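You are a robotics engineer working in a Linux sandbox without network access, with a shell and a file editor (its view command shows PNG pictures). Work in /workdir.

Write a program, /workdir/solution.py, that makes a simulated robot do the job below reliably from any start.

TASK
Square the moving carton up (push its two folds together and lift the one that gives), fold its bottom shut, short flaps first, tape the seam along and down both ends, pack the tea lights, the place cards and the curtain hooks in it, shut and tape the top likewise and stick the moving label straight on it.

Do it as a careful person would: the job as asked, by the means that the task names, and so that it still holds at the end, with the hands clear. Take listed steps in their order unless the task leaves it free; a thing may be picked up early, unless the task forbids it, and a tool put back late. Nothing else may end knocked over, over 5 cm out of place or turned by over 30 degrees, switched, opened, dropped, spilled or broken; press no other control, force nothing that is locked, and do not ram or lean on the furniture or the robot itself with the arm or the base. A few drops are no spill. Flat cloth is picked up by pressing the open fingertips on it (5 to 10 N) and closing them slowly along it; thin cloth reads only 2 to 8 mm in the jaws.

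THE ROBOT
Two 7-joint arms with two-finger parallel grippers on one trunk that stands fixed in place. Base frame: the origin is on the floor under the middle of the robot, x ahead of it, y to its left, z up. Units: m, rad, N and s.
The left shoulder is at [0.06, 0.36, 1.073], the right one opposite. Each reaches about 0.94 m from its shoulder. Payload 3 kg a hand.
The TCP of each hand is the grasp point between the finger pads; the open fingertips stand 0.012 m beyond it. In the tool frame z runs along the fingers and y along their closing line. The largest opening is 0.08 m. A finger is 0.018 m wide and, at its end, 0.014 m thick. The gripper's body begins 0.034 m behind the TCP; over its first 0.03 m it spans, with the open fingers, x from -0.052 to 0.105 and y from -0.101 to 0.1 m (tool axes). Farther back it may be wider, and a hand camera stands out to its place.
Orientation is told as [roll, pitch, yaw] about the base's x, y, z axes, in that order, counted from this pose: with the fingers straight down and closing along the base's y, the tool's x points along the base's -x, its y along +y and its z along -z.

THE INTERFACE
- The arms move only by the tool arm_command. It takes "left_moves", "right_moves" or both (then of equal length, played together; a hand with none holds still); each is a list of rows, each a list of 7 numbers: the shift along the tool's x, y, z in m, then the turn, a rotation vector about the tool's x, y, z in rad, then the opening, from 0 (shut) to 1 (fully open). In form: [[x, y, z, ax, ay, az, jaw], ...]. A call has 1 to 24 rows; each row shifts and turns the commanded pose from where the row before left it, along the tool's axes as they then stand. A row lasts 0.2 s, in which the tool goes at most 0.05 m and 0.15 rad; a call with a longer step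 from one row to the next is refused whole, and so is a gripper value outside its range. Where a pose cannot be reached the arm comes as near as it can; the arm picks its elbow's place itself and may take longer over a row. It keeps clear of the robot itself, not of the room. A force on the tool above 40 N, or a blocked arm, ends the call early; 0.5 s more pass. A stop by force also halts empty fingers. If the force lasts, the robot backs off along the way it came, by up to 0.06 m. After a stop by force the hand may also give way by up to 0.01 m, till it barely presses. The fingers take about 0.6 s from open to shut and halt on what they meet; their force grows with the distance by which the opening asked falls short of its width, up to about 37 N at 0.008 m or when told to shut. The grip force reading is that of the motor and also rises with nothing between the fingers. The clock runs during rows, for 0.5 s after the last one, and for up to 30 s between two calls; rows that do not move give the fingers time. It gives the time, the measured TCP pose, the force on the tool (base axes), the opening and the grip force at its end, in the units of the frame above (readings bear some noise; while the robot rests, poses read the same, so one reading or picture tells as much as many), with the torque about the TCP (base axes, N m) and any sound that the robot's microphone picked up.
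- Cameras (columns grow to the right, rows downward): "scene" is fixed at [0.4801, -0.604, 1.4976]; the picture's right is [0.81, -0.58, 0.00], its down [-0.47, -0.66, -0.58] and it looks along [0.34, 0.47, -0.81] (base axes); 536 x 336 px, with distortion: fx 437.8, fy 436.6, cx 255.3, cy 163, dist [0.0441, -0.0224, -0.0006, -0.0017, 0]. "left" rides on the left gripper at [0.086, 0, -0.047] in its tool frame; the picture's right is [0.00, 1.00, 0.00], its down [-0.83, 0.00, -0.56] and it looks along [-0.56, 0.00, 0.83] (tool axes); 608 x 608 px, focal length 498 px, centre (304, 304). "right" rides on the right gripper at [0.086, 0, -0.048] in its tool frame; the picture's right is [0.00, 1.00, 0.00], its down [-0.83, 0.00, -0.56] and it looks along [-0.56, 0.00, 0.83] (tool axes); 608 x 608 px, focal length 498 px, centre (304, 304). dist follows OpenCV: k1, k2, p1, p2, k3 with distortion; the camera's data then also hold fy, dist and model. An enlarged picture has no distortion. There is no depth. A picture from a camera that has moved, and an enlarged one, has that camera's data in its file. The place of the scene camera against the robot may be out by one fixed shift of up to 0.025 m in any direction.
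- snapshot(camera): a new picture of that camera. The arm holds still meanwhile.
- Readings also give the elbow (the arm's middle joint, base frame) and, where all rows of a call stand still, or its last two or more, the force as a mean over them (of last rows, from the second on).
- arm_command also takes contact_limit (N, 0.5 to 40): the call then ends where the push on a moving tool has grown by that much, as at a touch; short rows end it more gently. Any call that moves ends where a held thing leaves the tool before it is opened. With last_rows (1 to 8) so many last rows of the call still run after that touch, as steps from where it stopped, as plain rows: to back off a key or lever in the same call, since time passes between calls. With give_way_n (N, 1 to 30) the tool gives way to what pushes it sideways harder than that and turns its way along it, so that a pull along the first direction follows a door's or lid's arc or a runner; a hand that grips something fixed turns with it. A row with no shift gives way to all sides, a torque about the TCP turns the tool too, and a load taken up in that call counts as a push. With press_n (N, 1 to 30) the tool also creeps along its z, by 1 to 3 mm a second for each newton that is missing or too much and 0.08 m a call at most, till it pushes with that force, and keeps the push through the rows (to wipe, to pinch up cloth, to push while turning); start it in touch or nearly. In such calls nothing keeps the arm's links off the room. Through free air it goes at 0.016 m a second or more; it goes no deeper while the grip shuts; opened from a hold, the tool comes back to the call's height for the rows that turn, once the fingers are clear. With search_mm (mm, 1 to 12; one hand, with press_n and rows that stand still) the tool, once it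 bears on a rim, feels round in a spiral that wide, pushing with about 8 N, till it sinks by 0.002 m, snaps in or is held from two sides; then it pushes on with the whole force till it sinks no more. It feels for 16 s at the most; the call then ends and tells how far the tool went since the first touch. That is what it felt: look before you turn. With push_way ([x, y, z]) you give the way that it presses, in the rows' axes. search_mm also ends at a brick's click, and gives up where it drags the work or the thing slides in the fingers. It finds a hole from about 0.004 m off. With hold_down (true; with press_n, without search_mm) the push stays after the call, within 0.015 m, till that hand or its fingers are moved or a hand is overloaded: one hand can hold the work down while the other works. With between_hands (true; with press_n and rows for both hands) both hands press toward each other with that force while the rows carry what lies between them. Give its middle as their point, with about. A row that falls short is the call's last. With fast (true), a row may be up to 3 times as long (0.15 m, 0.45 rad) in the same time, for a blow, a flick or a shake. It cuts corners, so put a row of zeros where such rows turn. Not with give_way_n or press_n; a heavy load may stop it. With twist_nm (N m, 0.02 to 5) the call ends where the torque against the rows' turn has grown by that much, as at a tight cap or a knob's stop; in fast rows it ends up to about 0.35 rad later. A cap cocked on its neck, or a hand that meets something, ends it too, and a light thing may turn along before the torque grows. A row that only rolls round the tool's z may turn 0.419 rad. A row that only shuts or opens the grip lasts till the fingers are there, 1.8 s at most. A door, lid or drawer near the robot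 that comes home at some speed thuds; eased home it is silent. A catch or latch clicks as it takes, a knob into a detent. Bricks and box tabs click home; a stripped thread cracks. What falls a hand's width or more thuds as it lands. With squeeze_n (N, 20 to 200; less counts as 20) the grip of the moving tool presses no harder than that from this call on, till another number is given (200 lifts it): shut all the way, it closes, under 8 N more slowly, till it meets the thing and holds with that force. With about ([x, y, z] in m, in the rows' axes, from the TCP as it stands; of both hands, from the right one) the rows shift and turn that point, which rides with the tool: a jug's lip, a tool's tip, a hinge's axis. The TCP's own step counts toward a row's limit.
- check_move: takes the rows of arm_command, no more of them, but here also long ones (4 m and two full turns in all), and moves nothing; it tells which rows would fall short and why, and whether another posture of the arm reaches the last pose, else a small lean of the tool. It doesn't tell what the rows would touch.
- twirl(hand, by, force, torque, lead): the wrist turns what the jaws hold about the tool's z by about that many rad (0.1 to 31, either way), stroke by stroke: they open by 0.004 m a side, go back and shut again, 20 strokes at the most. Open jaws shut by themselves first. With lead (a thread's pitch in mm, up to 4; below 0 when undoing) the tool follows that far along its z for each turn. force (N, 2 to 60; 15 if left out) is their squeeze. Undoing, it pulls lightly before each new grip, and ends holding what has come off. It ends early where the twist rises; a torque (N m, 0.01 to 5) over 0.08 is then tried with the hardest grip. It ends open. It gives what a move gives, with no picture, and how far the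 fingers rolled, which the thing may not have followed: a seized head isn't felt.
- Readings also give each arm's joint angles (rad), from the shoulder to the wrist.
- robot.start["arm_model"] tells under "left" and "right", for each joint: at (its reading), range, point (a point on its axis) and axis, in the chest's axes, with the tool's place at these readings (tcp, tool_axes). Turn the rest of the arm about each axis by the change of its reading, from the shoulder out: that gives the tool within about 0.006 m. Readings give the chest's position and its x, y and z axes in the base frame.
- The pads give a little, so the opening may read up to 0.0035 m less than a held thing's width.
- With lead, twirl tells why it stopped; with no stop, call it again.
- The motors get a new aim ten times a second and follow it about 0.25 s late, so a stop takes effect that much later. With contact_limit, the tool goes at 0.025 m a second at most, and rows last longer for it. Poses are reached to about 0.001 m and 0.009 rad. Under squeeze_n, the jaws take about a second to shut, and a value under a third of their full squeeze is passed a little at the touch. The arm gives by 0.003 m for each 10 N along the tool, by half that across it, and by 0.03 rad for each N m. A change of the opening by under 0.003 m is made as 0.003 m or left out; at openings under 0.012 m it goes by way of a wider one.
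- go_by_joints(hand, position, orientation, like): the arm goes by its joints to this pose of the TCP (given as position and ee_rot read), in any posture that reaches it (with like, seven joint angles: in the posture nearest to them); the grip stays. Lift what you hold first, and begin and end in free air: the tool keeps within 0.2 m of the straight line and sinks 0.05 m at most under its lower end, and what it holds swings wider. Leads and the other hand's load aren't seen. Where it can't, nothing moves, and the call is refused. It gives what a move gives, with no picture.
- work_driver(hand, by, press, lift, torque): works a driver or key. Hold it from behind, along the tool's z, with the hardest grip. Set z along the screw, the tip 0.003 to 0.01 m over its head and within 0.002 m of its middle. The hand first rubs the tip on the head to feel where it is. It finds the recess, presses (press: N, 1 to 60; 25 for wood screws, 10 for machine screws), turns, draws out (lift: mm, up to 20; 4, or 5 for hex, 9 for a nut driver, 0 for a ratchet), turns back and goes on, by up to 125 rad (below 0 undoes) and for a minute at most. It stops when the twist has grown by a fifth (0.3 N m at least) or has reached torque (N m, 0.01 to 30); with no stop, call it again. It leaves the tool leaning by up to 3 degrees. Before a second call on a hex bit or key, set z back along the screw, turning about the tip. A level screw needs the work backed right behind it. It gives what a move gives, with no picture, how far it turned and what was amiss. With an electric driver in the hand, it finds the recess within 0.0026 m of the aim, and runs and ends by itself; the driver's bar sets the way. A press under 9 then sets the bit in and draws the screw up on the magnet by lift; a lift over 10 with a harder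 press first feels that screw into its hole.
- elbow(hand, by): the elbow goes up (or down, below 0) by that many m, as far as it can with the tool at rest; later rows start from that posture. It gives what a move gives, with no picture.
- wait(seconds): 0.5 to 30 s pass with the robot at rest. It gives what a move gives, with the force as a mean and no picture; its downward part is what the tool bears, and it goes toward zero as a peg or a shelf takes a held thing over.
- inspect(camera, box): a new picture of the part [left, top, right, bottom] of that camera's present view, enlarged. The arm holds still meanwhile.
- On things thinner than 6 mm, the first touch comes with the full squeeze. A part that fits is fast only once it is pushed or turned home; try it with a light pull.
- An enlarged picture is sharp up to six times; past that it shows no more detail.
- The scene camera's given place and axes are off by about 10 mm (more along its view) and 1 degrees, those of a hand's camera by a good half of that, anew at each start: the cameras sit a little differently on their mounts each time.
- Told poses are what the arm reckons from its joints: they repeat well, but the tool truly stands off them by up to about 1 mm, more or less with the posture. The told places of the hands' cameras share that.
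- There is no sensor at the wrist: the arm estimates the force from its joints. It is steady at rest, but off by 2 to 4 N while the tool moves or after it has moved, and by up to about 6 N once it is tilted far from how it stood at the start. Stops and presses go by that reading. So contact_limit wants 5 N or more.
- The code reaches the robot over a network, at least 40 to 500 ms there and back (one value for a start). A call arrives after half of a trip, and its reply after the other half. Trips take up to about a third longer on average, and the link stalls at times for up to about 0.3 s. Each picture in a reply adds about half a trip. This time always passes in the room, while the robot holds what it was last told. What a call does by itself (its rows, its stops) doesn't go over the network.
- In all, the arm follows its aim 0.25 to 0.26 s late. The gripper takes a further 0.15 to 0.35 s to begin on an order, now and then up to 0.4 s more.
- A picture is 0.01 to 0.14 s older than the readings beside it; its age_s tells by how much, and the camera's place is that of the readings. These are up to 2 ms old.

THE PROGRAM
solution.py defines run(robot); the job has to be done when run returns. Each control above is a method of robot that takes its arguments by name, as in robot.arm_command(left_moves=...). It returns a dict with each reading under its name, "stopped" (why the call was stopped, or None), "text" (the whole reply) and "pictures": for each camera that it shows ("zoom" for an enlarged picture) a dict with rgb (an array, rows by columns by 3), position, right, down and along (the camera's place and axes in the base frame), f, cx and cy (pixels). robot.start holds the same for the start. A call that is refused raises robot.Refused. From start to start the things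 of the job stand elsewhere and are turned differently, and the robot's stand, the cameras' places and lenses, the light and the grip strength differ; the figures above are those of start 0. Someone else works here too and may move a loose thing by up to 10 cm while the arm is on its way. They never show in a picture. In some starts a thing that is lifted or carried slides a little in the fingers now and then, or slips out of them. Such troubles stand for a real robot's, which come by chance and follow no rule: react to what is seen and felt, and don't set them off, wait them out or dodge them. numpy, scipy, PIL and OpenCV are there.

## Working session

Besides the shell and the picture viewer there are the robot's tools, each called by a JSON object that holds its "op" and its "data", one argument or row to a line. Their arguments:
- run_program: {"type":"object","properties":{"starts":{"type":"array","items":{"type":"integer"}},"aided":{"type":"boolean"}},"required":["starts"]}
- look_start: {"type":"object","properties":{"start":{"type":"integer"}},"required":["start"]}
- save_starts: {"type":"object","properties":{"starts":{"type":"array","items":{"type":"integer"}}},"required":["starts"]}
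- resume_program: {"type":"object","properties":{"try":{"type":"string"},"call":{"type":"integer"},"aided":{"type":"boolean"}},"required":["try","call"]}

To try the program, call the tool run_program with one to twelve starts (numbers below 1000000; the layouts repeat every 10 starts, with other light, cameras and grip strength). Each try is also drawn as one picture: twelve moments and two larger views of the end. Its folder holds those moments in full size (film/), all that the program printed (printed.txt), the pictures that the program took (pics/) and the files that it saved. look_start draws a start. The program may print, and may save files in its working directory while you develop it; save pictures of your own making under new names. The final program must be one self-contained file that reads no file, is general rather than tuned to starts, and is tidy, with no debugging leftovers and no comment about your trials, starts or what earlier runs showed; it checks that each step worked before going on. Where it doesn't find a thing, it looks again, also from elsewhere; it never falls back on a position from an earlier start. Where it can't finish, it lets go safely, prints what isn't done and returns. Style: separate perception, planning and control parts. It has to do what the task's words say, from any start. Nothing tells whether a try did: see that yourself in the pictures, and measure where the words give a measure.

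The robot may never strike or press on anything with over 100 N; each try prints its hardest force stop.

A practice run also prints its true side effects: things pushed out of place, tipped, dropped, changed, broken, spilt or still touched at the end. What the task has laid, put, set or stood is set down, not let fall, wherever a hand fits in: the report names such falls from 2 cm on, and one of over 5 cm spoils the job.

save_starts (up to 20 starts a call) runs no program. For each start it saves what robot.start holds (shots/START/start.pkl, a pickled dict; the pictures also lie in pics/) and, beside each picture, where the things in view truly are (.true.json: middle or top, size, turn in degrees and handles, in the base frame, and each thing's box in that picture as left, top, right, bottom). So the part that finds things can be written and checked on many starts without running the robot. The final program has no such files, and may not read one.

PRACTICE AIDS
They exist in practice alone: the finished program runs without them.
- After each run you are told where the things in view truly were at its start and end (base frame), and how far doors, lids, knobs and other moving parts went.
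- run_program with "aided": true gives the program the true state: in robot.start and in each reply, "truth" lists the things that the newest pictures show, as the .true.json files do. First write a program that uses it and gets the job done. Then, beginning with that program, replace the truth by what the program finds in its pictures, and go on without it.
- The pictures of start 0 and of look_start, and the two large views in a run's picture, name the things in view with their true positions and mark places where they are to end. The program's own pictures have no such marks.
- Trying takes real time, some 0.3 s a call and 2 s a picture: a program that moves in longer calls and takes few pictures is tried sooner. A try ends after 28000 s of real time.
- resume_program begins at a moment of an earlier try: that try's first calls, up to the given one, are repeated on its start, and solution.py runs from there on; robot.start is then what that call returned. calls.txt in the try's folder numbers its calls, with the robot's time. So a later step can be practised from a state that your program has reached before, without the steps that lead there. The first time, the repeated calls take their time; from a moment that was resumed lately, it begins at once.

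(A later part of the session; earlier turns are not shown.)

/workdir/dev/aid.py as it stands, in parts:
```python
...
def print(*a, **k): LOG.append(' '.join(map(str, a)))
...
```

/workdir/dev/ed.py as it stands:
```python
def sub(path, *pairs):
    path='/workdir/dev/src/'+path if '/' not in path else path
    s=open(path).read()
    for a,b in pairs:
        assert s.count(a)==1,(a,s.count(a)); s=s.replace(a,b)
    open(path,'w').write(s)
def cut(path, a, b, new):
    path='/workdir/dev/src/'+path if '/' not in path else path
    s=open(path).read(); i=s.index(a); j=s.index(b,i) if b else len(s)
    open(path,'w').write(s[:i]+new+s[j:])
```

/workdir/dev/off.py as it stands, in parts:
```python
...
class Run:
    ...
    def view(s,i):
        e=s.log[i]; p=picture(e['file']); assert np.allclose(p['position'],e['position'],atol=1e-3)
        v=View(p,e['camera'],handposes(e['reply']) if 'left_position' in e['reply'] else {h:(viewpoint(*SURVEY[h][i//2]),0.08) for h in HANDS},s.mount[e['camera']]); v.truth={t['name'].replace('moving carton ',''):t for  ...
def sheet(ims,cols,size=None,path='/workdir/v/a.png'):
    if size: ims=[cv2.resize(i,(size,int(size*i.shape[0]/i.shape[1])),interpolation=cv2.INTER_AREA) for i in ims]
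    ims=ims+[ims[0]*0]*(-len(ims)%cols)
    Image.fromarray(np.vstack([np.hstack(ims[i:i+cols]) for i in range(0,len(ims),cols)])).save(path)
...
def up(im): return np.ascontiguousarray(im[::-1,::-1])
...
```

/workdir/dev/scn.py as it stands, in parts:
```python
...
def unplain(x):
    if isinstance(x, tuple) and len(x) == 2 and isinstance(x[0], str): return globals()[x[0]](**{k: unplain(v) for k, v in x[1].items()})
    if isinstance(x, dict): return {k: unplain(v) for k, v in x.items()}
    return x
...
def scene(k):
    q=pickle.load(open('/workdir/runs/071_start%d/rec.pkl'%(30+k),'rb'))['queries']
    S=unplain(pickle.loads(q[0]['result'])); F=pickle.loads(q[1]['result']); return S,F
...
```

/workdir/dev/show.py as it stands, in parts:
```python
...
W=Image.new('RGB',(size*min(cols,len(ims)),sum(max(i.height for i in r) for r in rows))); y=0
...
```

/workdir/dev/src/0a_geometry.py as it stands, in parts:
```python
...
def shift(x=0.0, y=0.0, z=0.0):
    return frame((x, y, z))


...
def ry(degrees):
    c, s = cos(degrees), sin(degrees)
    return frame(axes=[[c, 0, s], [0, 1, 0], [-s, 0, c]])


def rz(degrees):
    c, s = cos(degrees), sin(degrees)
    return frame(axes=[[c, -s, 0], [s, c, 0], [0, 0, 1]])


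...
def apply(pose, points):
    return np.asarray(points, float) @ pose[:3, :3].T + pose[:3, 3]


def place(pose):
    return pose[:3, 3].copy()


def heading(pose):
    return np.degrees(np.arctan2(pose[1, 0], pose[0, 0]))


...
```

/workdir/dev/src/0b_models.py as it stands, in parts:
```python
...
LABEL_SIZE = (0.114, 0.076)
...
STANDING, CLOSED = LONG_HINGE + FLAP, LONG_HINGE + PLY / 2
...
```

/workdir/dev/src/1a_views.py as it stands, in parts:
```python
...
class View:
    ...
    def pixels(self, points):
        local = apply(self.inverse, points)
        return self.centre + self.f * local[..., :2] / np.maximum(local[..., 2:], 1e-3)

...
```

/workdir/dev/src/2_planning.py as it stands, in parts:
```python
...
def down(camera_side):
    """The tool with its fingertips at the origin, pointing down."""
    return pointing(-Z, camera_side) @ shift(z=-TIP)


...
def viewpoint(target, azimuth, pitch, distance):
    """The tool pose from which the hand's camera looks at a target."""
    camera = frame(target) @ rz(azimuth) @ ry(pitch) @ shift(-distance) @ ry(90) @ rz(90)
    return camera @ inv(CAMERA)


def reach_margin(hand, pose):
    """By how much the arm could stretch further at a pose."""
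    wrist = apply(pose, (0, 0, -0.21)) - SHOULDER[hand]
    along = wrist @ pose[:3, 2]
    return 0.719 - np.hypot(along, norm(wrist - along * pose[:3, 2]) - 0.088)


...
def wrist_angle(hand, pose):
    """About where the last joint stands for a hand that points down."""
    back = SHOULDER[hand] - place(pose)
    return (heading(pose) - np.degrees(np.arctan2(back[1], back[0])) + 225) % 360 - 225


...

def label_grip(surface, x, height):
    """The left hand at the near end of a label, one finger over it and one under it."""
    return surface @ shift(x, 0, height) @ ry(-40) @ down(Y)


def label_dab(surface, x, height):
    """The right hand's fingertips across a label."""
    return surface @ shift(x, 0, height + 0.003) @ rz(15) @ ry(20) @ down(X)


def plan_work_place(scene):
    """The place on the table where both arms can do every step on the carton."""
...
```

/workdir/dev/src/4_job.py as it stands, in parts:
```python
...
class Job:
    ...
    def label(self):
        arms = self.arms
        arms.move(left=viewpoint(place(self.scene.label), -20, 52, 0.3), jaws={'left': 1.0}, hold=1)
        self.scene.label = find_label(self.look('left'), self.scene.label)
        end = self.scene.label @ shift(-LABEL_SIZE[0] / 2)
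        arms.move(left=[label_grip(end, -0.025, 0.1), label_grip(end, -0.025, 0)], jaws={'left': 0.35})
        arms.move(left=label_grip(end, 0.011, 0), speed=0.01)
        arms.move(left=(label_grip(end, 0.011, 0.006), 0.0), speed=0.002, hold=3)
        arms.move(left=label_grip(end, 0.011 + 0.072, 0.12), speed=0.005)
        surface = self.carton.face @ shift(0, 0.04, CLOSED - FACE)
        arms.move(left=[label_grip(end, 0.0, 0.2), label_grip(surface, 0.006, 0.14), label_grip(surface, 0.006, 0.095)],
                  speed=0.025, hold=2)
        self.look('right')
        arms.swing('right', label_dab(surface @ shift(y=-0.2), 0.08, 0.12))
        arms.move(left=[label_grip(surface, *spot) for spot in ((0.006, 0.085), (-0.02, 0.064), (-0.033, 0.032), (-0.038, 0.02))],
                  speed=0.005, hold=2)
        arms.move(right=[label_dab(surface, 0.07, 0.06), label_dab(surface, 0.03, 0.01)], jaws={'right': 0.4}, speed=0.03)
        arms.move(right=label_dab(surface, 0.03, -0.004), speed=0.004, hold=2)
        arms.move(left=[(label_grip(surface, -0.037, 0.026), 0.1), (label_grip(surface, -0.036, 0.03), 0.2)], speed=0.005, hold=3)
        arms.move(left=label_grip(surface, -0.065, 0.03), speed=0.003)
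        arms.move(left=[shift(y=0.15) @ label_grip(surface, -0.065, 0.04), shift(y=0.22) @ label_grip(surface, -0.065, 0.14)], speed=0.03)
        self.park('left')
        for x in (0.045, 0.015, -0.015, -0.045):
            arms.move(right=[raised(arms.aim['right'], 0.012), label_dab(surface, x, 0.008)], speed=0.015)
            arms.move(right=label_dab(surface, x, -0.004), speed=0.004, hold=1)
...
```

{"op": "run_program", "data": {
  "starts": [50,51,53,54,55,56,58],
  "aided": true
}}

```text
start 50: the program ran to its end; ended at 929 s after 350 calls; force stops 0; side effects: none; picture: runs/080_start50/film.png
truly, at the start (base frame, m): moving carton middle [0.738, -0.127, 0.742], turned -94.0 degrees; tea lights middle [0.657, 0.07, 0.77], turned -7.0 degrees; moving carton inside top [0.693, -0.124, 0.823], turned -94.0 degrees; place cards middle [0.636, 0.19, 0.764], turned -93.0 degrees; curtain hooks middle [0.721, 0.186, 0.766], turned -84.0 degrees; moving label middle [0.851, 0.138, 0.824], turned -89.0 degrees; moving carton back bottom flap middle [0.637, -0.281, 0.751], turned to 0.0 degrees (shut 90.0, open 0.0); moving carton right bottom flap middle [0.639, -0.311, 0.745], turned to -0.0 degrees (shut 90.0, open 0.0); moving carton front bottom flap middle [0.647, -0.121, 0.742], turned to 0.0 degrees (shut 90.0, open 0.0); moving carton left bottom flap middle [0.652, -0.091, 0.748], turned to 0.0 degrees (shut 90.0, open 0.0); moving carton back wall middle [0.728, -0.286, 0.751], turned to 178.0 degrees (shut 90.0, open 0.0); moving carton right wall middle [0.726, -0.317, 0.745], turned to 2.0 degrees (shut 90.0, open 0.0); moving carton left wall middle [0.74, -0.097, 0.748], turned to 2.0 degrees (shut 90.0, open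 0.0); moving carton back top flap middle [0.819, -0.292, 0.751], turned to 0.0 degrees (shut 90.0, open 0.0); moving carton right top flap middle [0.813, -0.322, 0.745], turned to -0.0 degrees (shut 90.0, open 0.0); black felt board middle [0.771, 0.147, 0.744], turned -89.0 degrees
truly, at the end (base frame, m): moving carton middle [0.67, -0.144, 0.792], turned -4.0 degrees; moving label middle [0.676, -0.186, 0.845], turned -94.0 degrees; moving carton back top flap middle [0.661, -0.267, 0.843], turned to 90.0 degrees (shut 90.0, open 0.0); moving carton left top flap middle [0.593, -0.22, 0.839], turned to 89.9 degrees (shut 90.0, open 0.0); moving carton front top flap middle [0.667, -0.185, 0.843], turned to 90.2 degrees (shut 90.0, open 0.0)
truly, parts that move: moving carton back bottom flap turns from 90 (shut) to 0 (open) degrees: 0 at the start, -4.3 to 90.3 on the way, 90 at the end; moving carton right bottom flap turns from 90 (shut) to 0 (open) degrees: -0 at the start, -0 to 97.1 on the way, 89.7 at the end; moving carton front bottom flap turns from 90 (shut) to 0 (open) degrees: 0 at the start, -0.4 to 90.3 on the way, 90 at the end; moving carton left bottom flap turns from 90 (shut) to 0 (open) degrees: 0 at the start, 0 to 97.6 on the way, 89.7 at the end; moving carton back wall turns from 90 (shut) to 0 (open) degrees: 178 at the start, 45 to 178 on the way, 90.1 at the end; moving carton right wall turns from 90 (shut) to 0 (open) degrees: 2 at the start, 2 to 135 on the way, 89.9 at the end; moving carton left wall turns from 90 (shut) to 0 (open) degrees: 2 at the start, 2 to 135 on the way, 89.9 at the end; moving carton back top flap turns from 90 (shut) to 0 (open) degrees: 0 at the start, -59.8 to 90.3 on the way, 90 at the end
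   #345 label:1266  r F[-2 -1 12] e[0 0 4]

start 51: the program ran to its end; ended at 872 s after 298 calls; force stops 0; side effects: none; picture: runs/080_start51/film.png
truly, at the start (base frame, m): moving carton middle [0.736, -0.14, 0.742], turned -93.0 degrees; tea lights middle [0.671, 0.053, 0.77], turned -6.0 degrees; moving carton inside top [0.691, -0.138, 0.823], turned -93.0 degrees; place cards middle [0.647, 0.172, 0.764], turned -92.0 degrees; curtain hooks middle [0.732, 0.171, 0.766], turned -83.0 degrees; moving label middle [0.864, 0.126, 0.824], turned -88.0 degrees; moving carton back bottom flap middle [0.636, -0.295, 0.751], turned to 0.0 degrees (shut 90.0, open 0.0); black felt board middle [0.783, 0.133, 0.744], turned -88.0 degrees; moving carton front bottom flap middle [0.645, -0.135, 0.742], turned to 0.0 degrees (shut 90.0, open 0.0); moving carton left bottom flap middle [0.65, -0.105, 0.748], turned to 0.0 degrees (shut 90.0, open 0.0); moving carton right bottom flap middle [0.639, -0.325, 0.745], turned to -0.0 degrees (shut 90.0, open 0.0); moving carton back wall middle [0.727, -0.3, 0.751], turned to 178.0 degrees (shut 90.0, open 0.0); moving carton left wall middle [0.738, -0.11, 0.748], turned to 2.0 degrees (shut 90.0, open 0.0); moving carton right wall middle [0.726, -0.33, 0.745], turned to 2.0 degrees (shut 90.0, open 0.0); label feeder middle [0.89, 0.127, 0.786], turned -88.0 degrees; moving carton back top flap middle [0.819, -0.305, 0.751], turned to 0.0 degrees (shut 90.0, open 0.0)
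truly, at the end (base frame, m): moving carton middle [0.688, -0.081, 0.792], turned -5.0 degrees; moving label middle [0.864, 0.126, 0.824], turned -88.0 degrees; red tape gun middle [0.699, -0.673, 0.769], turned -12.0 degrees; moving carton front top flap middle [0.685, -0.113, 0.868], turned to 52.7 degrees (shut 90.0, open 0.0); moving carton back wall middle [0.68, -0.245, 0.792], turned to 92.4 degrees (shut 90.0, open 0.0); moving carton left top flap middle [0.613, -0.155, 0.84], turned to 88.8 degrees (shut 90.0, open 0.0); moving carton back top flap middle [0.682, -0.214, 0.87], turned to 49.4 degrees (shut 90.0, open 0.0)
truly, parts that move: moving carton back bottom flap turns from 90 (shut) to 0 (open) degrees: 0 at the start, -5.5 to 90.3 on the way, 90 at the end; moving carton front bottom flap turns from 90 (shut) to 0 (open) degrees: 0 at the start, -1 to 90.3 on the way, 90 at the end; moving carton left bottom flap turns from 90 (shut) to 0 (open) degrees: 0 at the start, 0 to 97.2 on the way, 89.7 at the end; moving carton right bottom flap turns from 90 (shut) to 0 (open) degrees: -0 at the start, -0 to 96.9 on the way, 89.7 at the end; moving carton back wall turns from 90 (shut) to 0 (open) degrees: 178 at the start, 45 to 178 on the way, 92.4 at the end; moving carton left wall turns from 90 (shut) to 0 (open) degrees: 2 at the start, 2 to 135 on the way, 87.6 at the end; moving carton right wall turns from 90 (shut) to 0 (open) degrees: 2 at the start, 2 to 135 on the way, 87.6 at the end; moving carton back top flap turns from 90 (shut) to 0 (open) degrees: 0 at the start, -59.9 to 84.8 on the way, 49.4 at the end
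FAILED Trouble('the arm stopped: stopped in row 5 (right hand): the held thing left the tool; the commanded pose is now the measured one') [('tape', 1112), ('take_gun', 1098), ('move', 1368)] [ 0.6 -0

start 53: the program ran to its end; ended at 927 s after 346 calls; force stops 0; side effects: moving label is still touched; picture: runs/080_start53/film.png
truly, at the start (base frame, m): moving carton middle [0.714, -0.177, 0.742], turned -83.0 degrees; tea lights middle [0.664, 0.078, 0.77], turned -12.0 degrees; moving carton inside top [0.67, -0.183, 0.823], turned -83.0 degrees; place cards middle [0.652, 0.199, 0.764], turned -98.0 degrees; curtain hooks middle [0.736, 0.189, 0.766], turned -89.0 degrees; moving label middle [0.863, 0.13, 0.824], turned -94.0 degrees; black felt board middle [0.784, 0.145, 0.744], turned -94.0 degrees; moving carton left bottom flap middle [0.624, -0.158, 0.748], turned to 0.0 degrees (shut 90.0, open 0.0); moving carton front bottom flap middle [0.624, -0.188, 0.742], turned to 0.0 degrees (shut 90.0, open 0.0); moving carton back bottom flap middle [0.642, -0.347, 0.751], turned to 0.0 degrees (shut 90.0, open 0.0); moving carton left wall middle [0.711, -0.147, 0.748], turned to 2.0 degrees (shut 90.0, open 0.0); moving carton right bottom flap middle [0.65, -0.376, 0.745], turned to -0.0 degrees (shut 90.0, open 0.0); label feeder middle [0.889, 0.128, 0.786], turned -94.0 degrees; moving carton back wall middle [0.733, -0.336, 0.751], turned to 178.0 degrees (shut 90.0, open 0.0); moving carton right wall middle [0.737, -0.366, 0.745], turned to 2.0 degrees (shut 90.0, open 0.0); moving carton left top flap middle [0.798, -0.137, 0.748], turned to 0.0 degrees (shut 90.0, open 0.0)
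truly, at the end (base frame, m): moving carton middle [0.683, -0.073, 0.792], turned -3.0 degrees; moving label middle [0.69, -0.116, 0.859], turned -94.0 degrees; moving carton front top flap middle [0.681, -0.113, 0.843], turned to 90.2 degrees (shut 90.0, open 0.0); moving carton left top flap middle [0.605, -0.152, 0.839], turned to 89.9 degrees (shut 90.0, open 0.0); moving carton right top flap middle [0.747, -0.157, 0.839], turned to 89.9 degrees (shut 90.0, open 0.0); moving carton back top flap middle [0.671, -0.195, 0.843], turned to 90.1 degrees (shut 90.0, open 0.0); moving carton left wall middle [0.564, -0.148, 0.792], turned to 91.7 degrees (shut 90.0, open 0.0); moving carton right wall middle [0.787, -0.161, 0.792], turned to 91.7 degrees (shut 90.0, open 0.0); moving carton back wall middle [0.669, -0.236, 0.792], turned to 88.3 degrees (shut 90.0, open 0.0); black felt board middle [0.784, 0.145, 0.744], turned -94.0 degrees; label feeder middle [0.889, 0.128, 0.786], turned -94.0 degrees; carton leaflet middle [1.095, -0.104, 0.873], turned -86.0 degrees; red tape gun middle [0.734, -0.556, 0.769], turned -6.0 degrees
truly, parts that move: moving carton left bottom flap turns from 90 (shut) to 0 (open) degrees: 0 at the start, 0 to 97.2 on the way, 89.7 at the end; moving carton front bottom flap turns from 90 (shut) to 0 (open) degrees: 0 at the start, -0.4 to 90.3 on the way, 90 at the end; moving carton back bottom flap turns from 90 (shut) to 0 (open) degrees: 0 at the start, -3.5 to 90.3 on the way, 90 at the end; moving carton left wall turns from 90 (shut) to 0 (open) degrees: 2 at the start, 2 to 135 on the way, 91.7 at the end; moving carton right bottom flap turns from 90 (shut) to 0 (open) degrees: -0 at the start, -0 to 96.8 on the way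, 89.7 at the end; moving carton back wall turns from 90 (shut) to 0 (open) degrees: 178 at the start, 45 to 178 on the way, 88.3 at the end; moving carton right wall turns from 90 (shut) to 0 (open) degrees: 2 at the start, 2 to 135 on the way, 91.7 at the end; moving carton left top flap turns from 90 (shut) to 0 (open) degrees: 0 at the start, 0 to 96.8 on the way, 89.9 at the end
FAILED Trouble('the right hand fell short by 0.076 m and 0 degrees') [('label', 1258), ('move', 1368), ('move', 842)] [ 1.   0.7 -0.4  1.7 -0.8  0.3 -0.1] [ 0.   1.4  1.3  0.4 -1.1  2.  -2.9]

start 54: the program ran to its end; ended at 900 s after 348 calls; force stops 0; side effects: none; picture: runs/080_start54/film.png
truly, at the start (base frame, m): moving carton middle [0.797, -0.275, 0.742], turned -94.0 degrees; tea lights middle [0.705, -0.086, 0.77], turned -3.0 degrees; moving carton inside top [0.752, -0.272, 0.823], turned -94.0 degrees; place cards middle [0.674, 0.031, 0.764], turned -89.0 degrees; curtain hooks middle [0.759, 0.034, 0.766], turned -80.0 degrees; moving label middle [0.893, -0.003, 0.824], turned -85.0 degrees; moving carton front bottom flap middle [0.705, -0.269, 0.742], turned to 0.0 degrees (shut 90.0, open 0.0); moving carton left bottom flap middle [0.711, -0.239, 0.748], turned to 0.0 degrees (shut 90.0, open 0.0); moving carton back bottom flap middle [0.695, -0.428, 0.751], turned to 0.0 degrees (shut 90.0, open 0.0); moving carton right bottom flap middle [0.697, -0.459, 0.745], turned to -0.0 degrees (shut 90.0, open 0.0); black felt board middle [0.812, -0.001, 0.744], turned -85.0 degrees; moving carton left wall middle [0.799, -0.245, 0.748], turned to 2.0 degrees (shut 90.0, open 0.0); moving carton back wall middle [0.786, -0.435,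 0.751], turned to 178.0 degrees (shut 90.0, open 0.0)
truly, at the end (base frame, m): moving carton middle [0.685, -0.189, 0.792], turned -5.0 degrees; moving label middle [0.893, -0.003, 0.824], turned -85.0 degrees; label feeder middle [0.919, -0.001, 0.786], turned -85.0 degrees; black felt board middle [0.812, -0.001, 0.744], turned -85.0 degrees; moving carton front top flap middle [0.682, -0.23, 0.843], turned to 90.2 degrees (shut 90.0, open 0.0); moving carton right top flap middle [0.752, -0.278, 0.839], turned to 89.9 degrees (shut 90.0, open 0.0); moving carton right wall middle [0.793, -0.28, 0.792], turned to 87.6 degrees (shut 90.0, open 0.0); moving carton left top flap middle [0.611, -0.264, 0.839], turned to 89.9 degrees (shut 90.0, open 0.0); moving carton front bottom flap middle [0.682, -0.23, 0.742], turned to 90.0 degrees (shut 90.0, open 0.0); moving carton back top flap middle [0.681, -0.312, 0.843], turned to 90.2 degrees (shut 90.0, open 0.0); moving carton left wall middle [0.57, -0.262, 0.792], turned to 87.6 degrees (shut 90.0, open 0.0)
truly, parts that move: moving carton front bottom flap turns from 90 (shut) to 0 (open) degrees: 0 at the start, -1 to 90.3 on the way, 90 at the end; moving carton left bottom flap turns from 90 (shut) to 0 (open) degrees: 0 at the start, 0 to 99 on the way, 89.7 at the end; moving carton back bottom flap turns from 90 (shut) to 0 (open) degrees: 0 at the start, -5.2 to 90.3 on the way, 90 at the end; moving carton right bottom flap turns from 90 (shut) to 0 (open) degrees: -0 at the start, -0 to 98.3 on the way, 89.7 at the end; moving carton left wall turns from 90 (shut) to 0 (open) degrees: 2 at the start, 2 to 135.1 on the way, 87.6 at the end; moving carton back wall turns from 90 (shut) to 0 (open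) degrees: 178 at the start, 45 to 178 on the way, 92.4 at the end; moving carton right wall turns from 90 (shut) to 0 (open) degrees: 2 at the start, 2 to 135 on the way, 87.6 at the end; moving carton back top flap turns from 90 (shut) to 0 (open) degrees: 0 at the start, -58.7 to 90.3 on the way, 90.2 at the end
FAILED Trouble('the left hand fell short by 0.012 m and 1 degrees') [('label', 1244), ('move', 1368), ('move', 842)] [ 0.3  1.1  0.3  0.5 -0.3  1.5  0.1] [ 0.9 -0.5 -1.   2.  -0.3  1.4 -0.9]

start 55: the program ran to its end; ended at 636 s after 223 calls; force stops 0; side effects: none; picture: runs/080_start55/film.png
truly, at the start (base frame, m): moving carton middle [0.721, -0.081, 0.742], turned -79.0 degrees; tea lights middle [0.681, 0.113, 0.77], turned -5.0 degrees; moving carton inside top [0.677, -0.089, 0.823], turned -79.0 degrees; place cards middle [0.655, 0.232, 0.764], turned -91.0 degrees; curtain hooks middle [0.74, 0.231, 0.766], turned -82.0 degrees; moving label middle [0.872, 0.188, 0.824], turned -87.0 degrees; moving carton back bottom flap middle [0.662, -0.255, 0.751], turned to 0.0 degrees (shut 90.0, open 0.0); moving carton right bottom flap middle [0.671, -0.284, 0.745], turned to -0.0 degrees (shut 90.0, open 0.0); moving carton back wall middle [0.752, -0.238, 0.751], turned to 178.0 degrees (shut 90.0, open 0.0); moving carton front bottom flap middle [0.632, -0.098, 0.742], turned to 0.0 degrees (shut 90.0, open 0.0); red tape gun middle [0.748, -0.439, 0.769], turned -24.0 degrees; moving carton left bottom flap middle [0.63, -0.067, 0.748], turned to 0.0 degrees (shut 90.0, open 0.0); moving carton back top flap middle [0.841, -0.22, 0.751], turned to 0.0 degrees (shut 90.0, open 0.0); black felt board middle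 [0.792, 0.194, 0.744], turned -87.0 degrees; moving carton left wall middle [0.716, -0.051, 0.748], turned to 2.0 degrees (shut 90.0, open 0.0); label feeder middle [0.898, 0.19, 0.786], turned -87.0 degrees
truly, at the end (base frame, m): moving carton middle [0.694, -0.092, 0.792], turned -5.0 degrees; tea lights middle [0.618, -0.17, 0.768], turned -97.0 degrees; place cards middle [0.679, 0.203, 0.764], turned -93.0 degrees; curtain hooks middle [0.74, 0.231, 0.766], turned -82.0 degrees; moving label middle [0.872, 0.188, 0.824], turned -87.0 degrees; moving carton front top flap middle [0.696, -0.072, 0.879], turned to -28.4 degrees (shut 90.0, open 0.0); black felt board middle [0.792, 0.194, 0.744], turned -87.0 degrees; moving carton front bottom flap middle [0.691, -0.132, 0.742], turned to 90.1 degrees (shut 90.0, open 0.0); moving carton left top flap middle [0.572, -0.162, 0.88], turned to 0.0 degrees (shut 90.0, open 0.0); moving carton left wall middle [0.572, -0.162, 0.792], turned to 92.0 degrees (shut 90.0, open 0.0); label feeder middle [0.898, 0.189, 0.786], turned -87.0 degrees; moving carton right top flap middle [0.796, -0.183, 0.88], turned to -1.1 degrees (shut 90.0, open 0.0); moving carton right bottom flap middle [0.755, -0.178, 0.745], turned to 89.8 degrees (shut 90.0, open 0.0); moving carton right wall middle [0.795, -0.184, 0.792], turned to 92.0 degrees (shut 90.0, open 0.0); moving carton back wall middle [0.673, -0.254, 0.792], turned to 88.0 degrees (shut 90.0, open 0.0); moving carton back top flap middle [0.671, -0.273, 0.879], turned to -28.6 degrees (shut 90.0, open 0.0)
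truly, parts that move: moving carton back bottom flap turns from 90 (shut) to 0 (open) degrees: 0 at the start, -5.2 to 90.3 on the way, 90 at the end; moving carton right bottom flap turns from 90 (shut) to 0 (open) degrees: -0 at the start, -0 to 97.4 on the way, 89.8 at the end; moving carton back wall turns from 90 (shut) to 0 (open) degrees: 178 at the start, 45 to 178 on the way, 88 at the end; moving carton front bottom flap turns from 90 (shut) to 0 (open) degrees: 0 at the start, -0.4 to 90.3 on the way, 90.1 at the end; moving carton left bottom flap turns from 90 (shut) to 0 (open) degrees: 0 at the start, 0 to 98.1 on the way, 89.8 at the end; moving carton back top flap turns from 90 (shut) to 0 (open) degrees: 0 at the start, -59.2 to 4.3 on the way, -28.6 at the end; moving carton left wall turns from 90 (shut) to 0 (open) degrees: 2 at the start, 2 to 135 on the way, 92 at the end; moving carton left top flap turns from 90 (shut) to 0 (open) degrees: 0 at the start, 0 to 0 on the way, 0 at the end
FAILED ValueError('matmul: Input operand 1 does not have enough dimensions (has 0, gufunc core with signature (n?,k),(k,m?)->(n?,m?) requires 1)') [('pack', 1226), ('pick', 1197), ('raised', 349)] [-0

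start 56: the program ran to its end; ended at 427 s after 149 calls; force stops 0; side effects: none; picture: runs/080_start56/film.png
truly, at the start (base frame, m): moving carton middle [0.717, -0.151, 0.742], turned -67.0 degrees; tea lights middle [0.668, 0.057, 0.77], turned -5.0 degrees; moving carton inside top [0.676, -0.168, 0.823], turned -67.0 degrees; place cards middle [0.642, 0.176, 0.764], turned -91.0 degrees; curtain hooks middle [0.727, 0.175, 0.766], turned -82.0 degrees; moving label middle [0.859, 0.132, 0.824], turned -87.0 degrees; moving carton left bottom flap middle [0.625, -0.157, 0.748], turned to 0.0 degrees (shut 90.0, open 0.0); moving carton front bottom flap middle [0.633, -0.186, 0.742], turned to 0.0 degrees (shut 90.0, open 0.0); moving carton left wall middle [0.706, -0.123, 0.748], turned to 2.0 degrees (shut 90.0, open 0.0); moving carton back bottom flap middle [0.694, -0.334, 0.751], turned to 0.0 degrees (shut 90.0, open 0.0); black felt board middle [0.779, 0.138, 0.744], turned -87.0 degrees; moving carton right bottom flap middle [0.71, -0.36, 0.745], turned to -0.0 degrees (shut 90.0, open 0.0); label feeder middle [0.885, 0.133, 0.786], turned -87.0 degrees; moving carton back wall middle [0.779, -0.299, 0.751], turned to 178.0 degrees (shut 90.0, open 0.0); moving carton left top flap middle [0.787, -0.09, 0.748], turned to 0.0 degrees (shut 90.0, open 0.0); moving carton front top flap middle [0.802, -0.116, 0.742], turned to 0.0 degrees (shut 90.0, open 0.0)
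truly, at the end (base frame, m): moving carton middle [0.68, -0.089, 0.871], turned 176.0 degrees; tea lights middle [0.668, 0.057, 0.77], turned -5.0 degrees; moving carton inside top [0.674, -0.17, 0.916], turned 176.0 degrees; place cards middle [0.642, 0.176, 0.764], turned -91.0 degrees; curtain hooks middle [0.727, 0.175, 0.766], turned -82.0 degrees; moving label middle [0.859, 0.132, 0.824], turned -87.0 degrees; red tape gun middle [0.756, -0.636, 0.769], turned 17.0 degrees; moving carton right bottom flap middle [0.6, -0.166, 0.918], turned to 89.9 degrees (shut 90.0, open 0.0); moving carton front bottom flap middle [0.677, -0.129, 0.922], turned to 90.2 degrees (shut 90.0, open 0.0); moving carton back wall middle [0.661, -0.251, 0.871], turned to 92.4 degrees (shut 90.0, open 0.0); moving carton back top flap middle [0.661, -0.25, 0.78], turned to 1.1 degrees (shut 90.0, open 0.0); moving carton right wall middle [0.559, -0.161, 0.871], turned to 87.6 degrees (shut 90.0, open 0.0); moving carton back bottom flap middle [0.664, -0.211, 0.922], turned to 90.2 degrees (shut 90.0, open 0.0); moving carton left bottom flap middle [0.742, -0.174, 0.918], turned to 89.9 degrees (shut 90.0, open 0.0); moving carton left wall middle [0.782, -0.179, 0.871], turned to 87.6 degrees (shut 90.0, open 0.0); moving carton left top flap middle [0.782, -0.179, 0.784], turned to 0.0 degrees (shut 90.0, open 0.0)
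truly, parts that move: moving carton left bottom flap turns from 90 (shut) to 0 (open) degrees: 0 at the start, 0 to 97 on the way, 89.9 at the end; moving carton front bottom flap turns from 90 (shut) to 0 (open) degrees: 0 at the start, -0.9 to 90.3 on the way, 90.2 at the end; moving carton left wall turns from 90 (shut) to 0 (open) degrees: 2 at the start, 2 to 135 on the way, 87.6 at the end; moving carton back bottom flap turns from 90 (shut) to 0 (open) degrees: 0 at the start, -5.1 to 90.3 on the way, 90.2 at the end; moving carton right bottom flap turns from 90 (shut) to 0 (open) degrees: -0 at the start, -0 to 97.7 on the way, 89.9 at the end; moving carton back wall turns from 90 (shut) to 0 (open) degrees: 178 at the start, 45 to 178 on the way, 92.4 at the end; moving carton left top flap turns from 90 (shut) to 0 (open) degrees: 0 at the start, 0 to 0 on the way, 0 at the end; moving carton front top flap turns from 90 (shut) to 0 (open) degrees: 0 at the start, -0.4 to 2.2 on the way, 1.6 at the end
FAILED Trouble('the arm stopped: stopped in row 11 (right hand): the held thing left the tool; the commanded pose is now the measured one') [('tape', 1143), ('put_gun_back', 1105), ('move', 1368)] [ 0

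start 58: the program ran to its end; ended at 565 s after 228 calls; force stops 1, the hardest at 44 N; side effects: tea lights is still touched; picture: runs/080_start58/film.png
truly, at the start (base frame, m): moving carton middle [0.71, -0.219, 0.742], turned -95.0 degrees; tea lights middle [0.635, 0.021, 0.77], turned -7.0 degrees; moving carton inside top [0.666, -0.215, 0.823], turned -95.0 degrees; place cards middle [0.614, 0.14, 0.764], turned -93.0 degrees; curtain hooks middle [0.699, 0.136, 0.766], turned -84.0 degrees; moving label middle [0.83, 0.088, 0.824], turned -89.0 degrees; moving carton left bottom flap middle [0.626, -0.181, 0.748], turned to 0.0 degrees (shut 90.0, open 0.0); moving carton front bottom flap middle [0.619, -0.211, 0.742], turned to 0.0 degrees (shut 90.0, open 0.0); moving carton back bottom flap middle [0.606, -0.37, 0.751], turned to 0.0 degrees (shut 90.0, open 0.0); moving carton right bottom flap middle [0.607, -0.4, 0.745], turned to -0.0 degrees (shut 90.0, open 0.0); moving carton left wall middle [0.713, -0.188, 0.748], turned to 2.0 degrees (shut 90.0, open 0.0); black felt board middle [0.749, 0.097, 0.744], turned -89.0 degrees; moving carton back wall middle [0.697, -0.378, 0.751], turned to 178.0 degrees (shut 90.0, open 0.0); moving carton right wall middle [0.694, -0.408, 0.745], turned to 2.0 degrees (shut 90.0, open 0.0); moving carton left top flap middle [0.8, -0.196, 0.748], turned to 0.0 degrees (shut 90.0, open 0.0); label feeder middle [0.856, 0.088, 0.786], turned -89.0 degrees
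truly, at the end (base frame, m): moving carton middle [0.653, -0.138, 0.792], turned -4.0 degrees; tea lights middle [0.695, 0.014, 0.77], turned -9.0 degrees; place cards middle [0.654, -0.211, 0.76], turned -94.0 degrees; curtain hooks middle [0.605, 0.02, 0.766], turned -89.0 degrees; moving label middle [0.83, 0.088, 0.824], turned -89.0 degrees; moving carton front top flap middle [0.654, -0.119, 0.879], turned to -27.6 degrees (shut 90.0, open 0.0); black felt board middle [0.749, 0.097, 0.744], turned -89.0 degrees; moving carton front bottom flap middle [0.65, -0.178, 0.742], turned to 90.1 degrees (shut 90.0, open 0.0); moving carton left bottom flap middle [0.58, -0.213, 0.746], turned to 89.8 degrees (shut 90.0, open 0.0); moving carton left wall middle [0.539, -0.213, 0.792], turned to 87.6 degrees (shut 90.0, open 0.0); moving carton left top flap middle [0.539, -0.213, 0.88], turned to 0.0 degrees (shut 90.0, open 0.0); label feeder middle [0.856, 0.088, 0.786], turned -89.0 degrees; moving carton right bottom flap middle [0.722, -0.225, 0.746], turned to 89.8 degrees (shut 90.0, open 0.0); moving carton right wall middle [0.762, -0.226, 0.792], turned to 87.6 degrees (shut 90.0, open 0.0); moving carton right top flap middle [0.762, -0.226, 0.88], turned to -0.2 degrees (shut 90.0, open 0.0); moving carton back wall middle [0.649, -0.301, 0.792], turned to 92.4 degrees (shut 90.0, open 0.0)
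truly, parts that move: moving carton left bottom flap turns from 90 (shut) to 0 (open) degrees: 0 at the start, 0 to 97.6 on the way, 89.8 at the end; moving carton front bottom flap turns from 90 (shut) to 0 (open) degrees: 0 at the start, -1.1 to 90.3 on the way, 90.1 at the end; moving carton back bottom flap turns from 90 (shut) to 0 (open) degrees: 0 at the start, -5 to 90.3 on the way, 90 at the end; moving carton right bottom flap turns from 90 (shut) to 0 (open) degrees: -0 at the start, -0 to 96.8 on the way, 89.8 at the end; moving carton left wall turns from 90 (shut) to 0 (open) degrees: 2 at the start, 2 to 135 on the way, 87.6 at the end; moving carton back wall turns from 90 (shut) to 0 (open) degrees: 178 at the start, 45 to 178 on the way, 92.4 at the end; moving carton right wall turns from 90 (shut) to 0 (open) degrees: 2 at the start, 2 to 135 on the way, 87.6 at the end; moving carton left top flap turns from 90 (shut) to 0 (open) degrees: 0 at the start, 0 to 0 on the way, 0 at the end
FAILED Trouble('the arm stopped: stopped in row 7 (right hand): the force on the tool passed its limit at 44 N (the readings are from after the stop); the commanded pose is now the measured one') [('p
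```

```bash
cd /workdir; for d in runs/080_*; do echo "--- $d"; grep -E 'gap|pitch|thud' $d/log.txt | tr '\n' ';' | cut -c1-600; echo; tail -4 $d/log.txt | cut -c1-330; done
```

```text
--- runs/080_start50
   pitch, slide [-0.8 -0.9  1.6] grip 27.0;gap tea lights 0.0419;gap place cards 0.0518;gap curtain hooks 0.0448;gap curtain hooks 0.0448;   pitch, slide [-0.5 -2.   0.3] grip 27.0;

   #339 label:1266  r F[-2  0 11] e[0 1 4] 
   #341 label:1266  r F[-2  0 10] e[0 0 4] 
   #343 label:1266  r F[-1 -1 13] e[0 1 4] 
   #345 label:1266  r F[-2 -1 12] e[0 0 4] 
--- runs/080_start51
   pitch, slide [-0.2 -0.9 -0.1] grip 33.3;gap tea lights 0.0418;gap tea lights 0.0418;gap place cards 0.0516;gap curtain hooks 0.0447;gap curtain hooks 0.0447;

  carton (0.684 -0.163 0.793|-5) off [ 0 -1] corner 92 [88, None, 52, 49] tilt 90
== 9 tape the top (call 290, 859 s)
  gun (0.823 -0.768 0.769|-118) guess (0.822 -0.769 0.769|-118)
FAILED Trouble('the arm stopped: stopped in row 5 (right hand): the held thing left the tool; the commanded pose is now the measured one') [('tape', 1112), ('take_gun', 1098), ('move', 1368)] [ 0.6 -0.1 -0.   1.8  0.1  1.2 -0.4] [ 0.3  0.7 -0.8  1.8  0.8  0.7 -0.4]
--- runs/080_start53
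   pitch, slide [-0.1 -1.8 -0.8] grip 26.6;gap tea lights 0.0419;gap tea lights 0.0419;gap place cards 0.0517;gap curtain hooks 0.0449;gap curtain hooks 0.0446;   pitch, slide [-0.4 -0.8 -0.7] grip 26.4;

  carton (0.679 -0.155 0.793|-4) off [1 0] corner 88 [89, None, 90, 90] tilt 90
== 10 stick the label on (call 333, 893 s)
   #338 label:1249  l F[1 0 6] e[ 2 -1  5] 
FAILED Trouble('the right hand fell short by 0.076 m and 0 degrees') [('label', 1258), ('move', 1368), ('move', 842)] [ 1.   0.7 -0.4  1.7 -0.8  0.3 -0.1] [ 0.   1.4  1.3  0.4 -1.1  2.  -2.9]
--- runs/080_start54
   pitch, slide [ 0.1 -3.3 -1.1] grip 27.7;gap tea lights 0.0432;gap tea lights 0.0419;gap tea lights 0.0419;gap place cards 0.0518;gap curtain hooks 0.0467;gap curtain hooks 0.0448;   pitch, slide [ 0.  -4.2 -1.3] grip 28.6;

   #334 tape:1139  l F[ 0 -1 10] e[2 1 7] r F[ 0 -5 -5] e[1 0 0] snap
  carton (0.681 -0.271 0.793|-5) off [1 0] corner 92 [89, None, 90, 90] tilt 90
== 10 stick the label on (call 346, 897 s)
FAILED Trouble('the left hand fell short by 0.012 m and 1 degrees') [('label', 1244), ('move', 1368), ('move', 842)] [ 0.3  1.1  0.3  0.5 -0.3  1.5  0.1] [ 0.9 -0.5 -1.   2.  -0.3  1.4 -0.9]
--- runs/080_start55
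   pitch, slide [ 0.4 -0.2  0.1] grip 45.0;gap tea lights 0.0416;gap tea lights 0.0416;gap place cards 0.0;

   #211 pick:1198  l F[-6  0 32] e[ 1 -2 13] 
gap place cards 0.0
  place cards (0.679 0.203 0.764|-93) guess (0.652 0.092 0.764|-87)
FAILED ValueError('matmul: Input operand 1 does not have enough dimensions (has 0, gufunc core with signature (n?,k),(k,m?)->(n?,m?) requires 1)') [('pack', 1226), ('pick', 1197), ('raised', 349)] [-0.4 -0.5  0.   2.3  0.   1.3 -0.4] [ 1.2  1.  -0.8  1.4  1.1  1.   1.6]
--- runs/080_start56
   pitch, slide [ 0.1 -2.5 -1.6] grip 36.9;

   #143 tape:1139  l F[ 0 -3 13] e[2 0 8] snap
   #144 tape:1140  r F[ 3  2 -5] e[1 0 0] 
   #146 tape:1142  r F[ 3  4 -6] e[1 0 0] 
FAILED Trouble('the arm stopped: stopped in row 11 (right hand): the held thing left the tool; the commanded pose is now the measured one') [('tape', 1143), ('put_gun_back', 1105), ('move', 1368)] [ 0.5 -0.1  0.1  1.8  0.1  1.2 -0.4] [ 2.  -0.9 -2.2  1.6 -0.8  0.8 -0.1]
--- runs/080_start58
   pitch, slide [-0.1 -0.6  0.1] grip 30.4;gap tea lights 0.0;gap place cards 0.0517;gap curtain hooks 0.0448;

  curtain hooks (0.699 0.136 0.766|-84) guess (0.699 0.136 0.766|-84)
gap curtain hooks 0.0448
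  curtain hooks (0.605 0.020 0.766|-89) guess (0.605 0.019 0.766|-89)
FAILED Trouble('the arm stopped: stopped in row 7 (right hand): the force on the tool passed its limit at 44 N (the readings are from after the stop); the commanded pose is now the measured one') [('pack', 1226), ('pick', 1197), ('move', 1368)] [ 0.2 -0.5 -0.5  2.3 -0.2  1.3 -0.1] [ 1.2  0.9 -0.7  1.8  1.2  0.8  1.4]
```

```bash
cd /workdir; cat > dev/t17.py <<'E'
exec(open('dev/scn.py').read())
for k in range(10):
    S,F=scene(k); W=plan_work_place(S); surf=W@shift(0,0.04,2*CLOSED); end=S.label@shift(-LABEL_SIZE[0]/2)
    r=lambda h,p:round(1000*reach_margin(h,p))
    print(k,place(W)[:2],round(heading(W)),'dab',[r('right',label_dab(surf,x,h)) for x,h in ((0.07,0.06),(0.045,0),(0.03,0))],'wr',round(wrist_angle('right',label_dab(surf,0.03,0))),'view',r('left',viewpoint(place(S.label), -20, 52, 0.3)),r('left',viewpoint(place(S.label), -20, 42, 0.3)),'peel',[r('left',label_grip(end,x,h)) for x,h in ((0.011,0),(0.083,0.12),(0,0.2))])
E
python3 dev/t17.py; python3 dev/show.py 400 4 080_start50 -1 -2 -3 -4
```

```text
0 [ 0.66 -0.22] -5 dab [27, 54, 68] wr -186 view 77 150 peel [132, 78, 152]
1 [ 0.67 -0.16] -5 dab [1, 27, 41] wr -190 view 61 134 peel [115, 62, 135]
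2 [ 0.65 -0.24] -5 dab [41, 69, 83] wr -184 view 50 123 peel [100, 47, 118]
3 [ 0.67 -0.15] -5 dab [-2, 24, 38] wr -191 view 63 136 peel [121, 66, 143]
4 [ 0.68 -0.27] -2 dab [19, 47, 61] wr -179 view -8 64 peel [35, -15, 50]
5 [ 0.68 -0.17] -7 dab [-6, 21, 34] wr -191 view 68 140 peel [125, 70, 146]
6 [ 0.67 -0.17] -5 dab [4, 31, 44] wr -189 view 68 141 peel [121, 68, 141]
7 [ 0.66 -0.24] -5 dab [31, 59, 73] wr -184 view 48 121 peel [94, 43, 111]
8 [ 0.65 -0.22] -2 dab [37, 65, 79] wr -184 view 82 155 peel [134, 81, 153]
9 [ 0.66 -0.22] -5 dab [27, 54, 68] wr -186 view 77 150 peel [130, 77, 150]
/workdir/runs/080_start50 (1600, 400)
```

View /workdir/v/a.png

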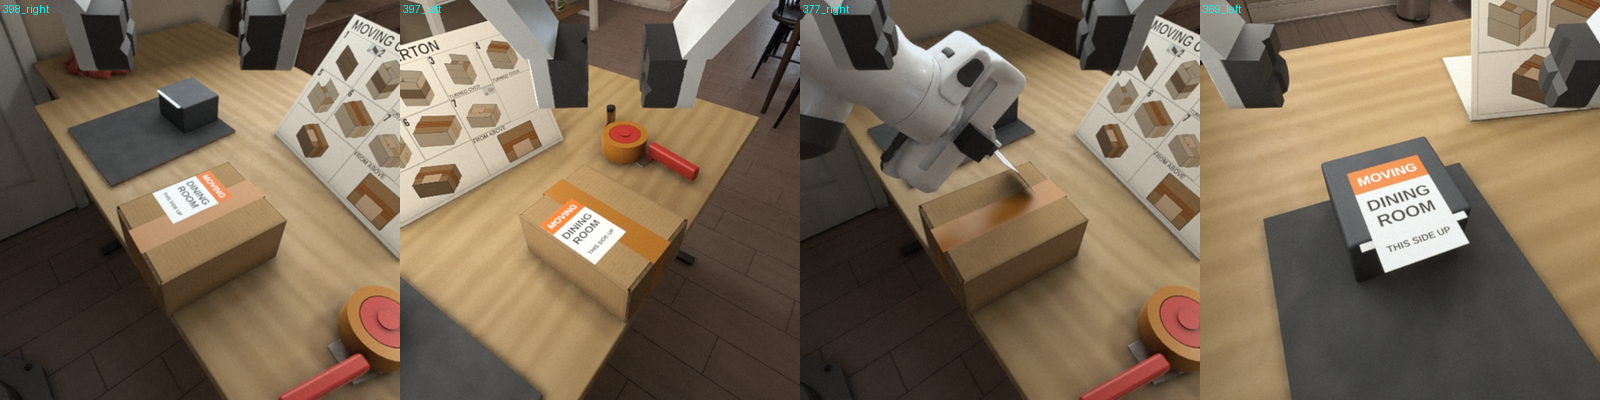

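```bash
cd /workdir; python3 - <<'E'
exec(open('dev/ed.py').read())
sub('2_planning.py',("def label_grip(surface, x, height):","def label_grip(surface, x, height, lean=40):"),("@ ry(-40) @ down(Y)","@ ry(-lean) @ down(Y)"),("@ rz(15) @ ry(20) @ down(X)","@ rz(15) @ ry(17) @ down(X)"))
sub('4_job.py',("label_grip(end, 0.011 + 0.072, 0.12)","label_grip(end, 0.068, 0.115, 48)"),("label_dab(surface, 0.07, 0.06)","label_dab(surface, 0.05, 0.05)"),("label_dab(surface @ shift(y=-0.2), 0.08, 0.12)","label_dab(surface @ shift(y=-0.2), 0.05, 0.1)"),("viewpoint(place(self.scene.label), -20, 52, 0.3)","viewpoint(place(self.scene.label), -20, 46, 0.3)"))
E
cat > dev/t18.py <<'E'
exec(open('dev/scn.py').read())
R=Run('080_start50'); Q=R.rec['queries']
for q in Q: print(q['kind'],q['views'],end='; ')
ims=[]
def crop(v,P,r,z=None):
    u=v.pixels(P).astype(int); im=np.pad(v.rgb,((200,200),(200,200),(0,0)))[u[1]+200-r:u[1]+200+r,u[0]+200-r:u[0]+200+r]
    return up(cv2.resize(im,(560,560),interpolation=cv2.INTER_CUBIC))
g=[q for q in Q if q['kind']=='gun']
for q in g[:1]+[x for x in g if x['carried']]:
    G=pickle.loads(q['result']); v=R.view(q['views'][0]); ims.append(crop(v,apply(G,(-0.05,-0.13 if not q['carried'] else -0.08,0)),200 if not q['carried'] else 120))
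f=[q for q in Q if q['kind']=='flat'][1]; F=pickle.loads(f['result'])
for i in f['views']: ims.append(crop(R.view(i),place(F),200))
c=[q for q in Q if q['kind']=='carton'][2]; ims.append(crop(R.view(c['views'][1]),place(unplain(pickle.loads(c['result'])).pose),190))
sheet(ims,3)
E
python3 dev/t18.py
```

```text
scene [0, 1, 2, 3, 4, 5, 6, 7, 8, 9]; flat [0, 1, 2, 3, 4, 5, 6, 7, 8, 9]; flat [10, 11]; gun [12]; flat [13, 14]; flat [15, 16]; carton [17, 18]; carton [19, 20]; carton [21, 22]; carton [23, 24]; carton [25]; carton [26, 27]; carton [28, 29]; carton [30, 31]; gun [32]; gun [33]; carton [33]; carton [34]; carton [35, 36]; carton [37, 38]; carton [39, 40]; pack [41]; carton [43, 44]; pack [45]; carton [47, 48]; pack [49]; pack [51]; carton [53, 54]; carton [55, 56]; carton [57, 58]; carton [59]; carton [60, 61]; carton [62, 63]; gun [64]; gun [65]; carton [65]; carton [66]; carton [67, 68]; label [69]; 
```

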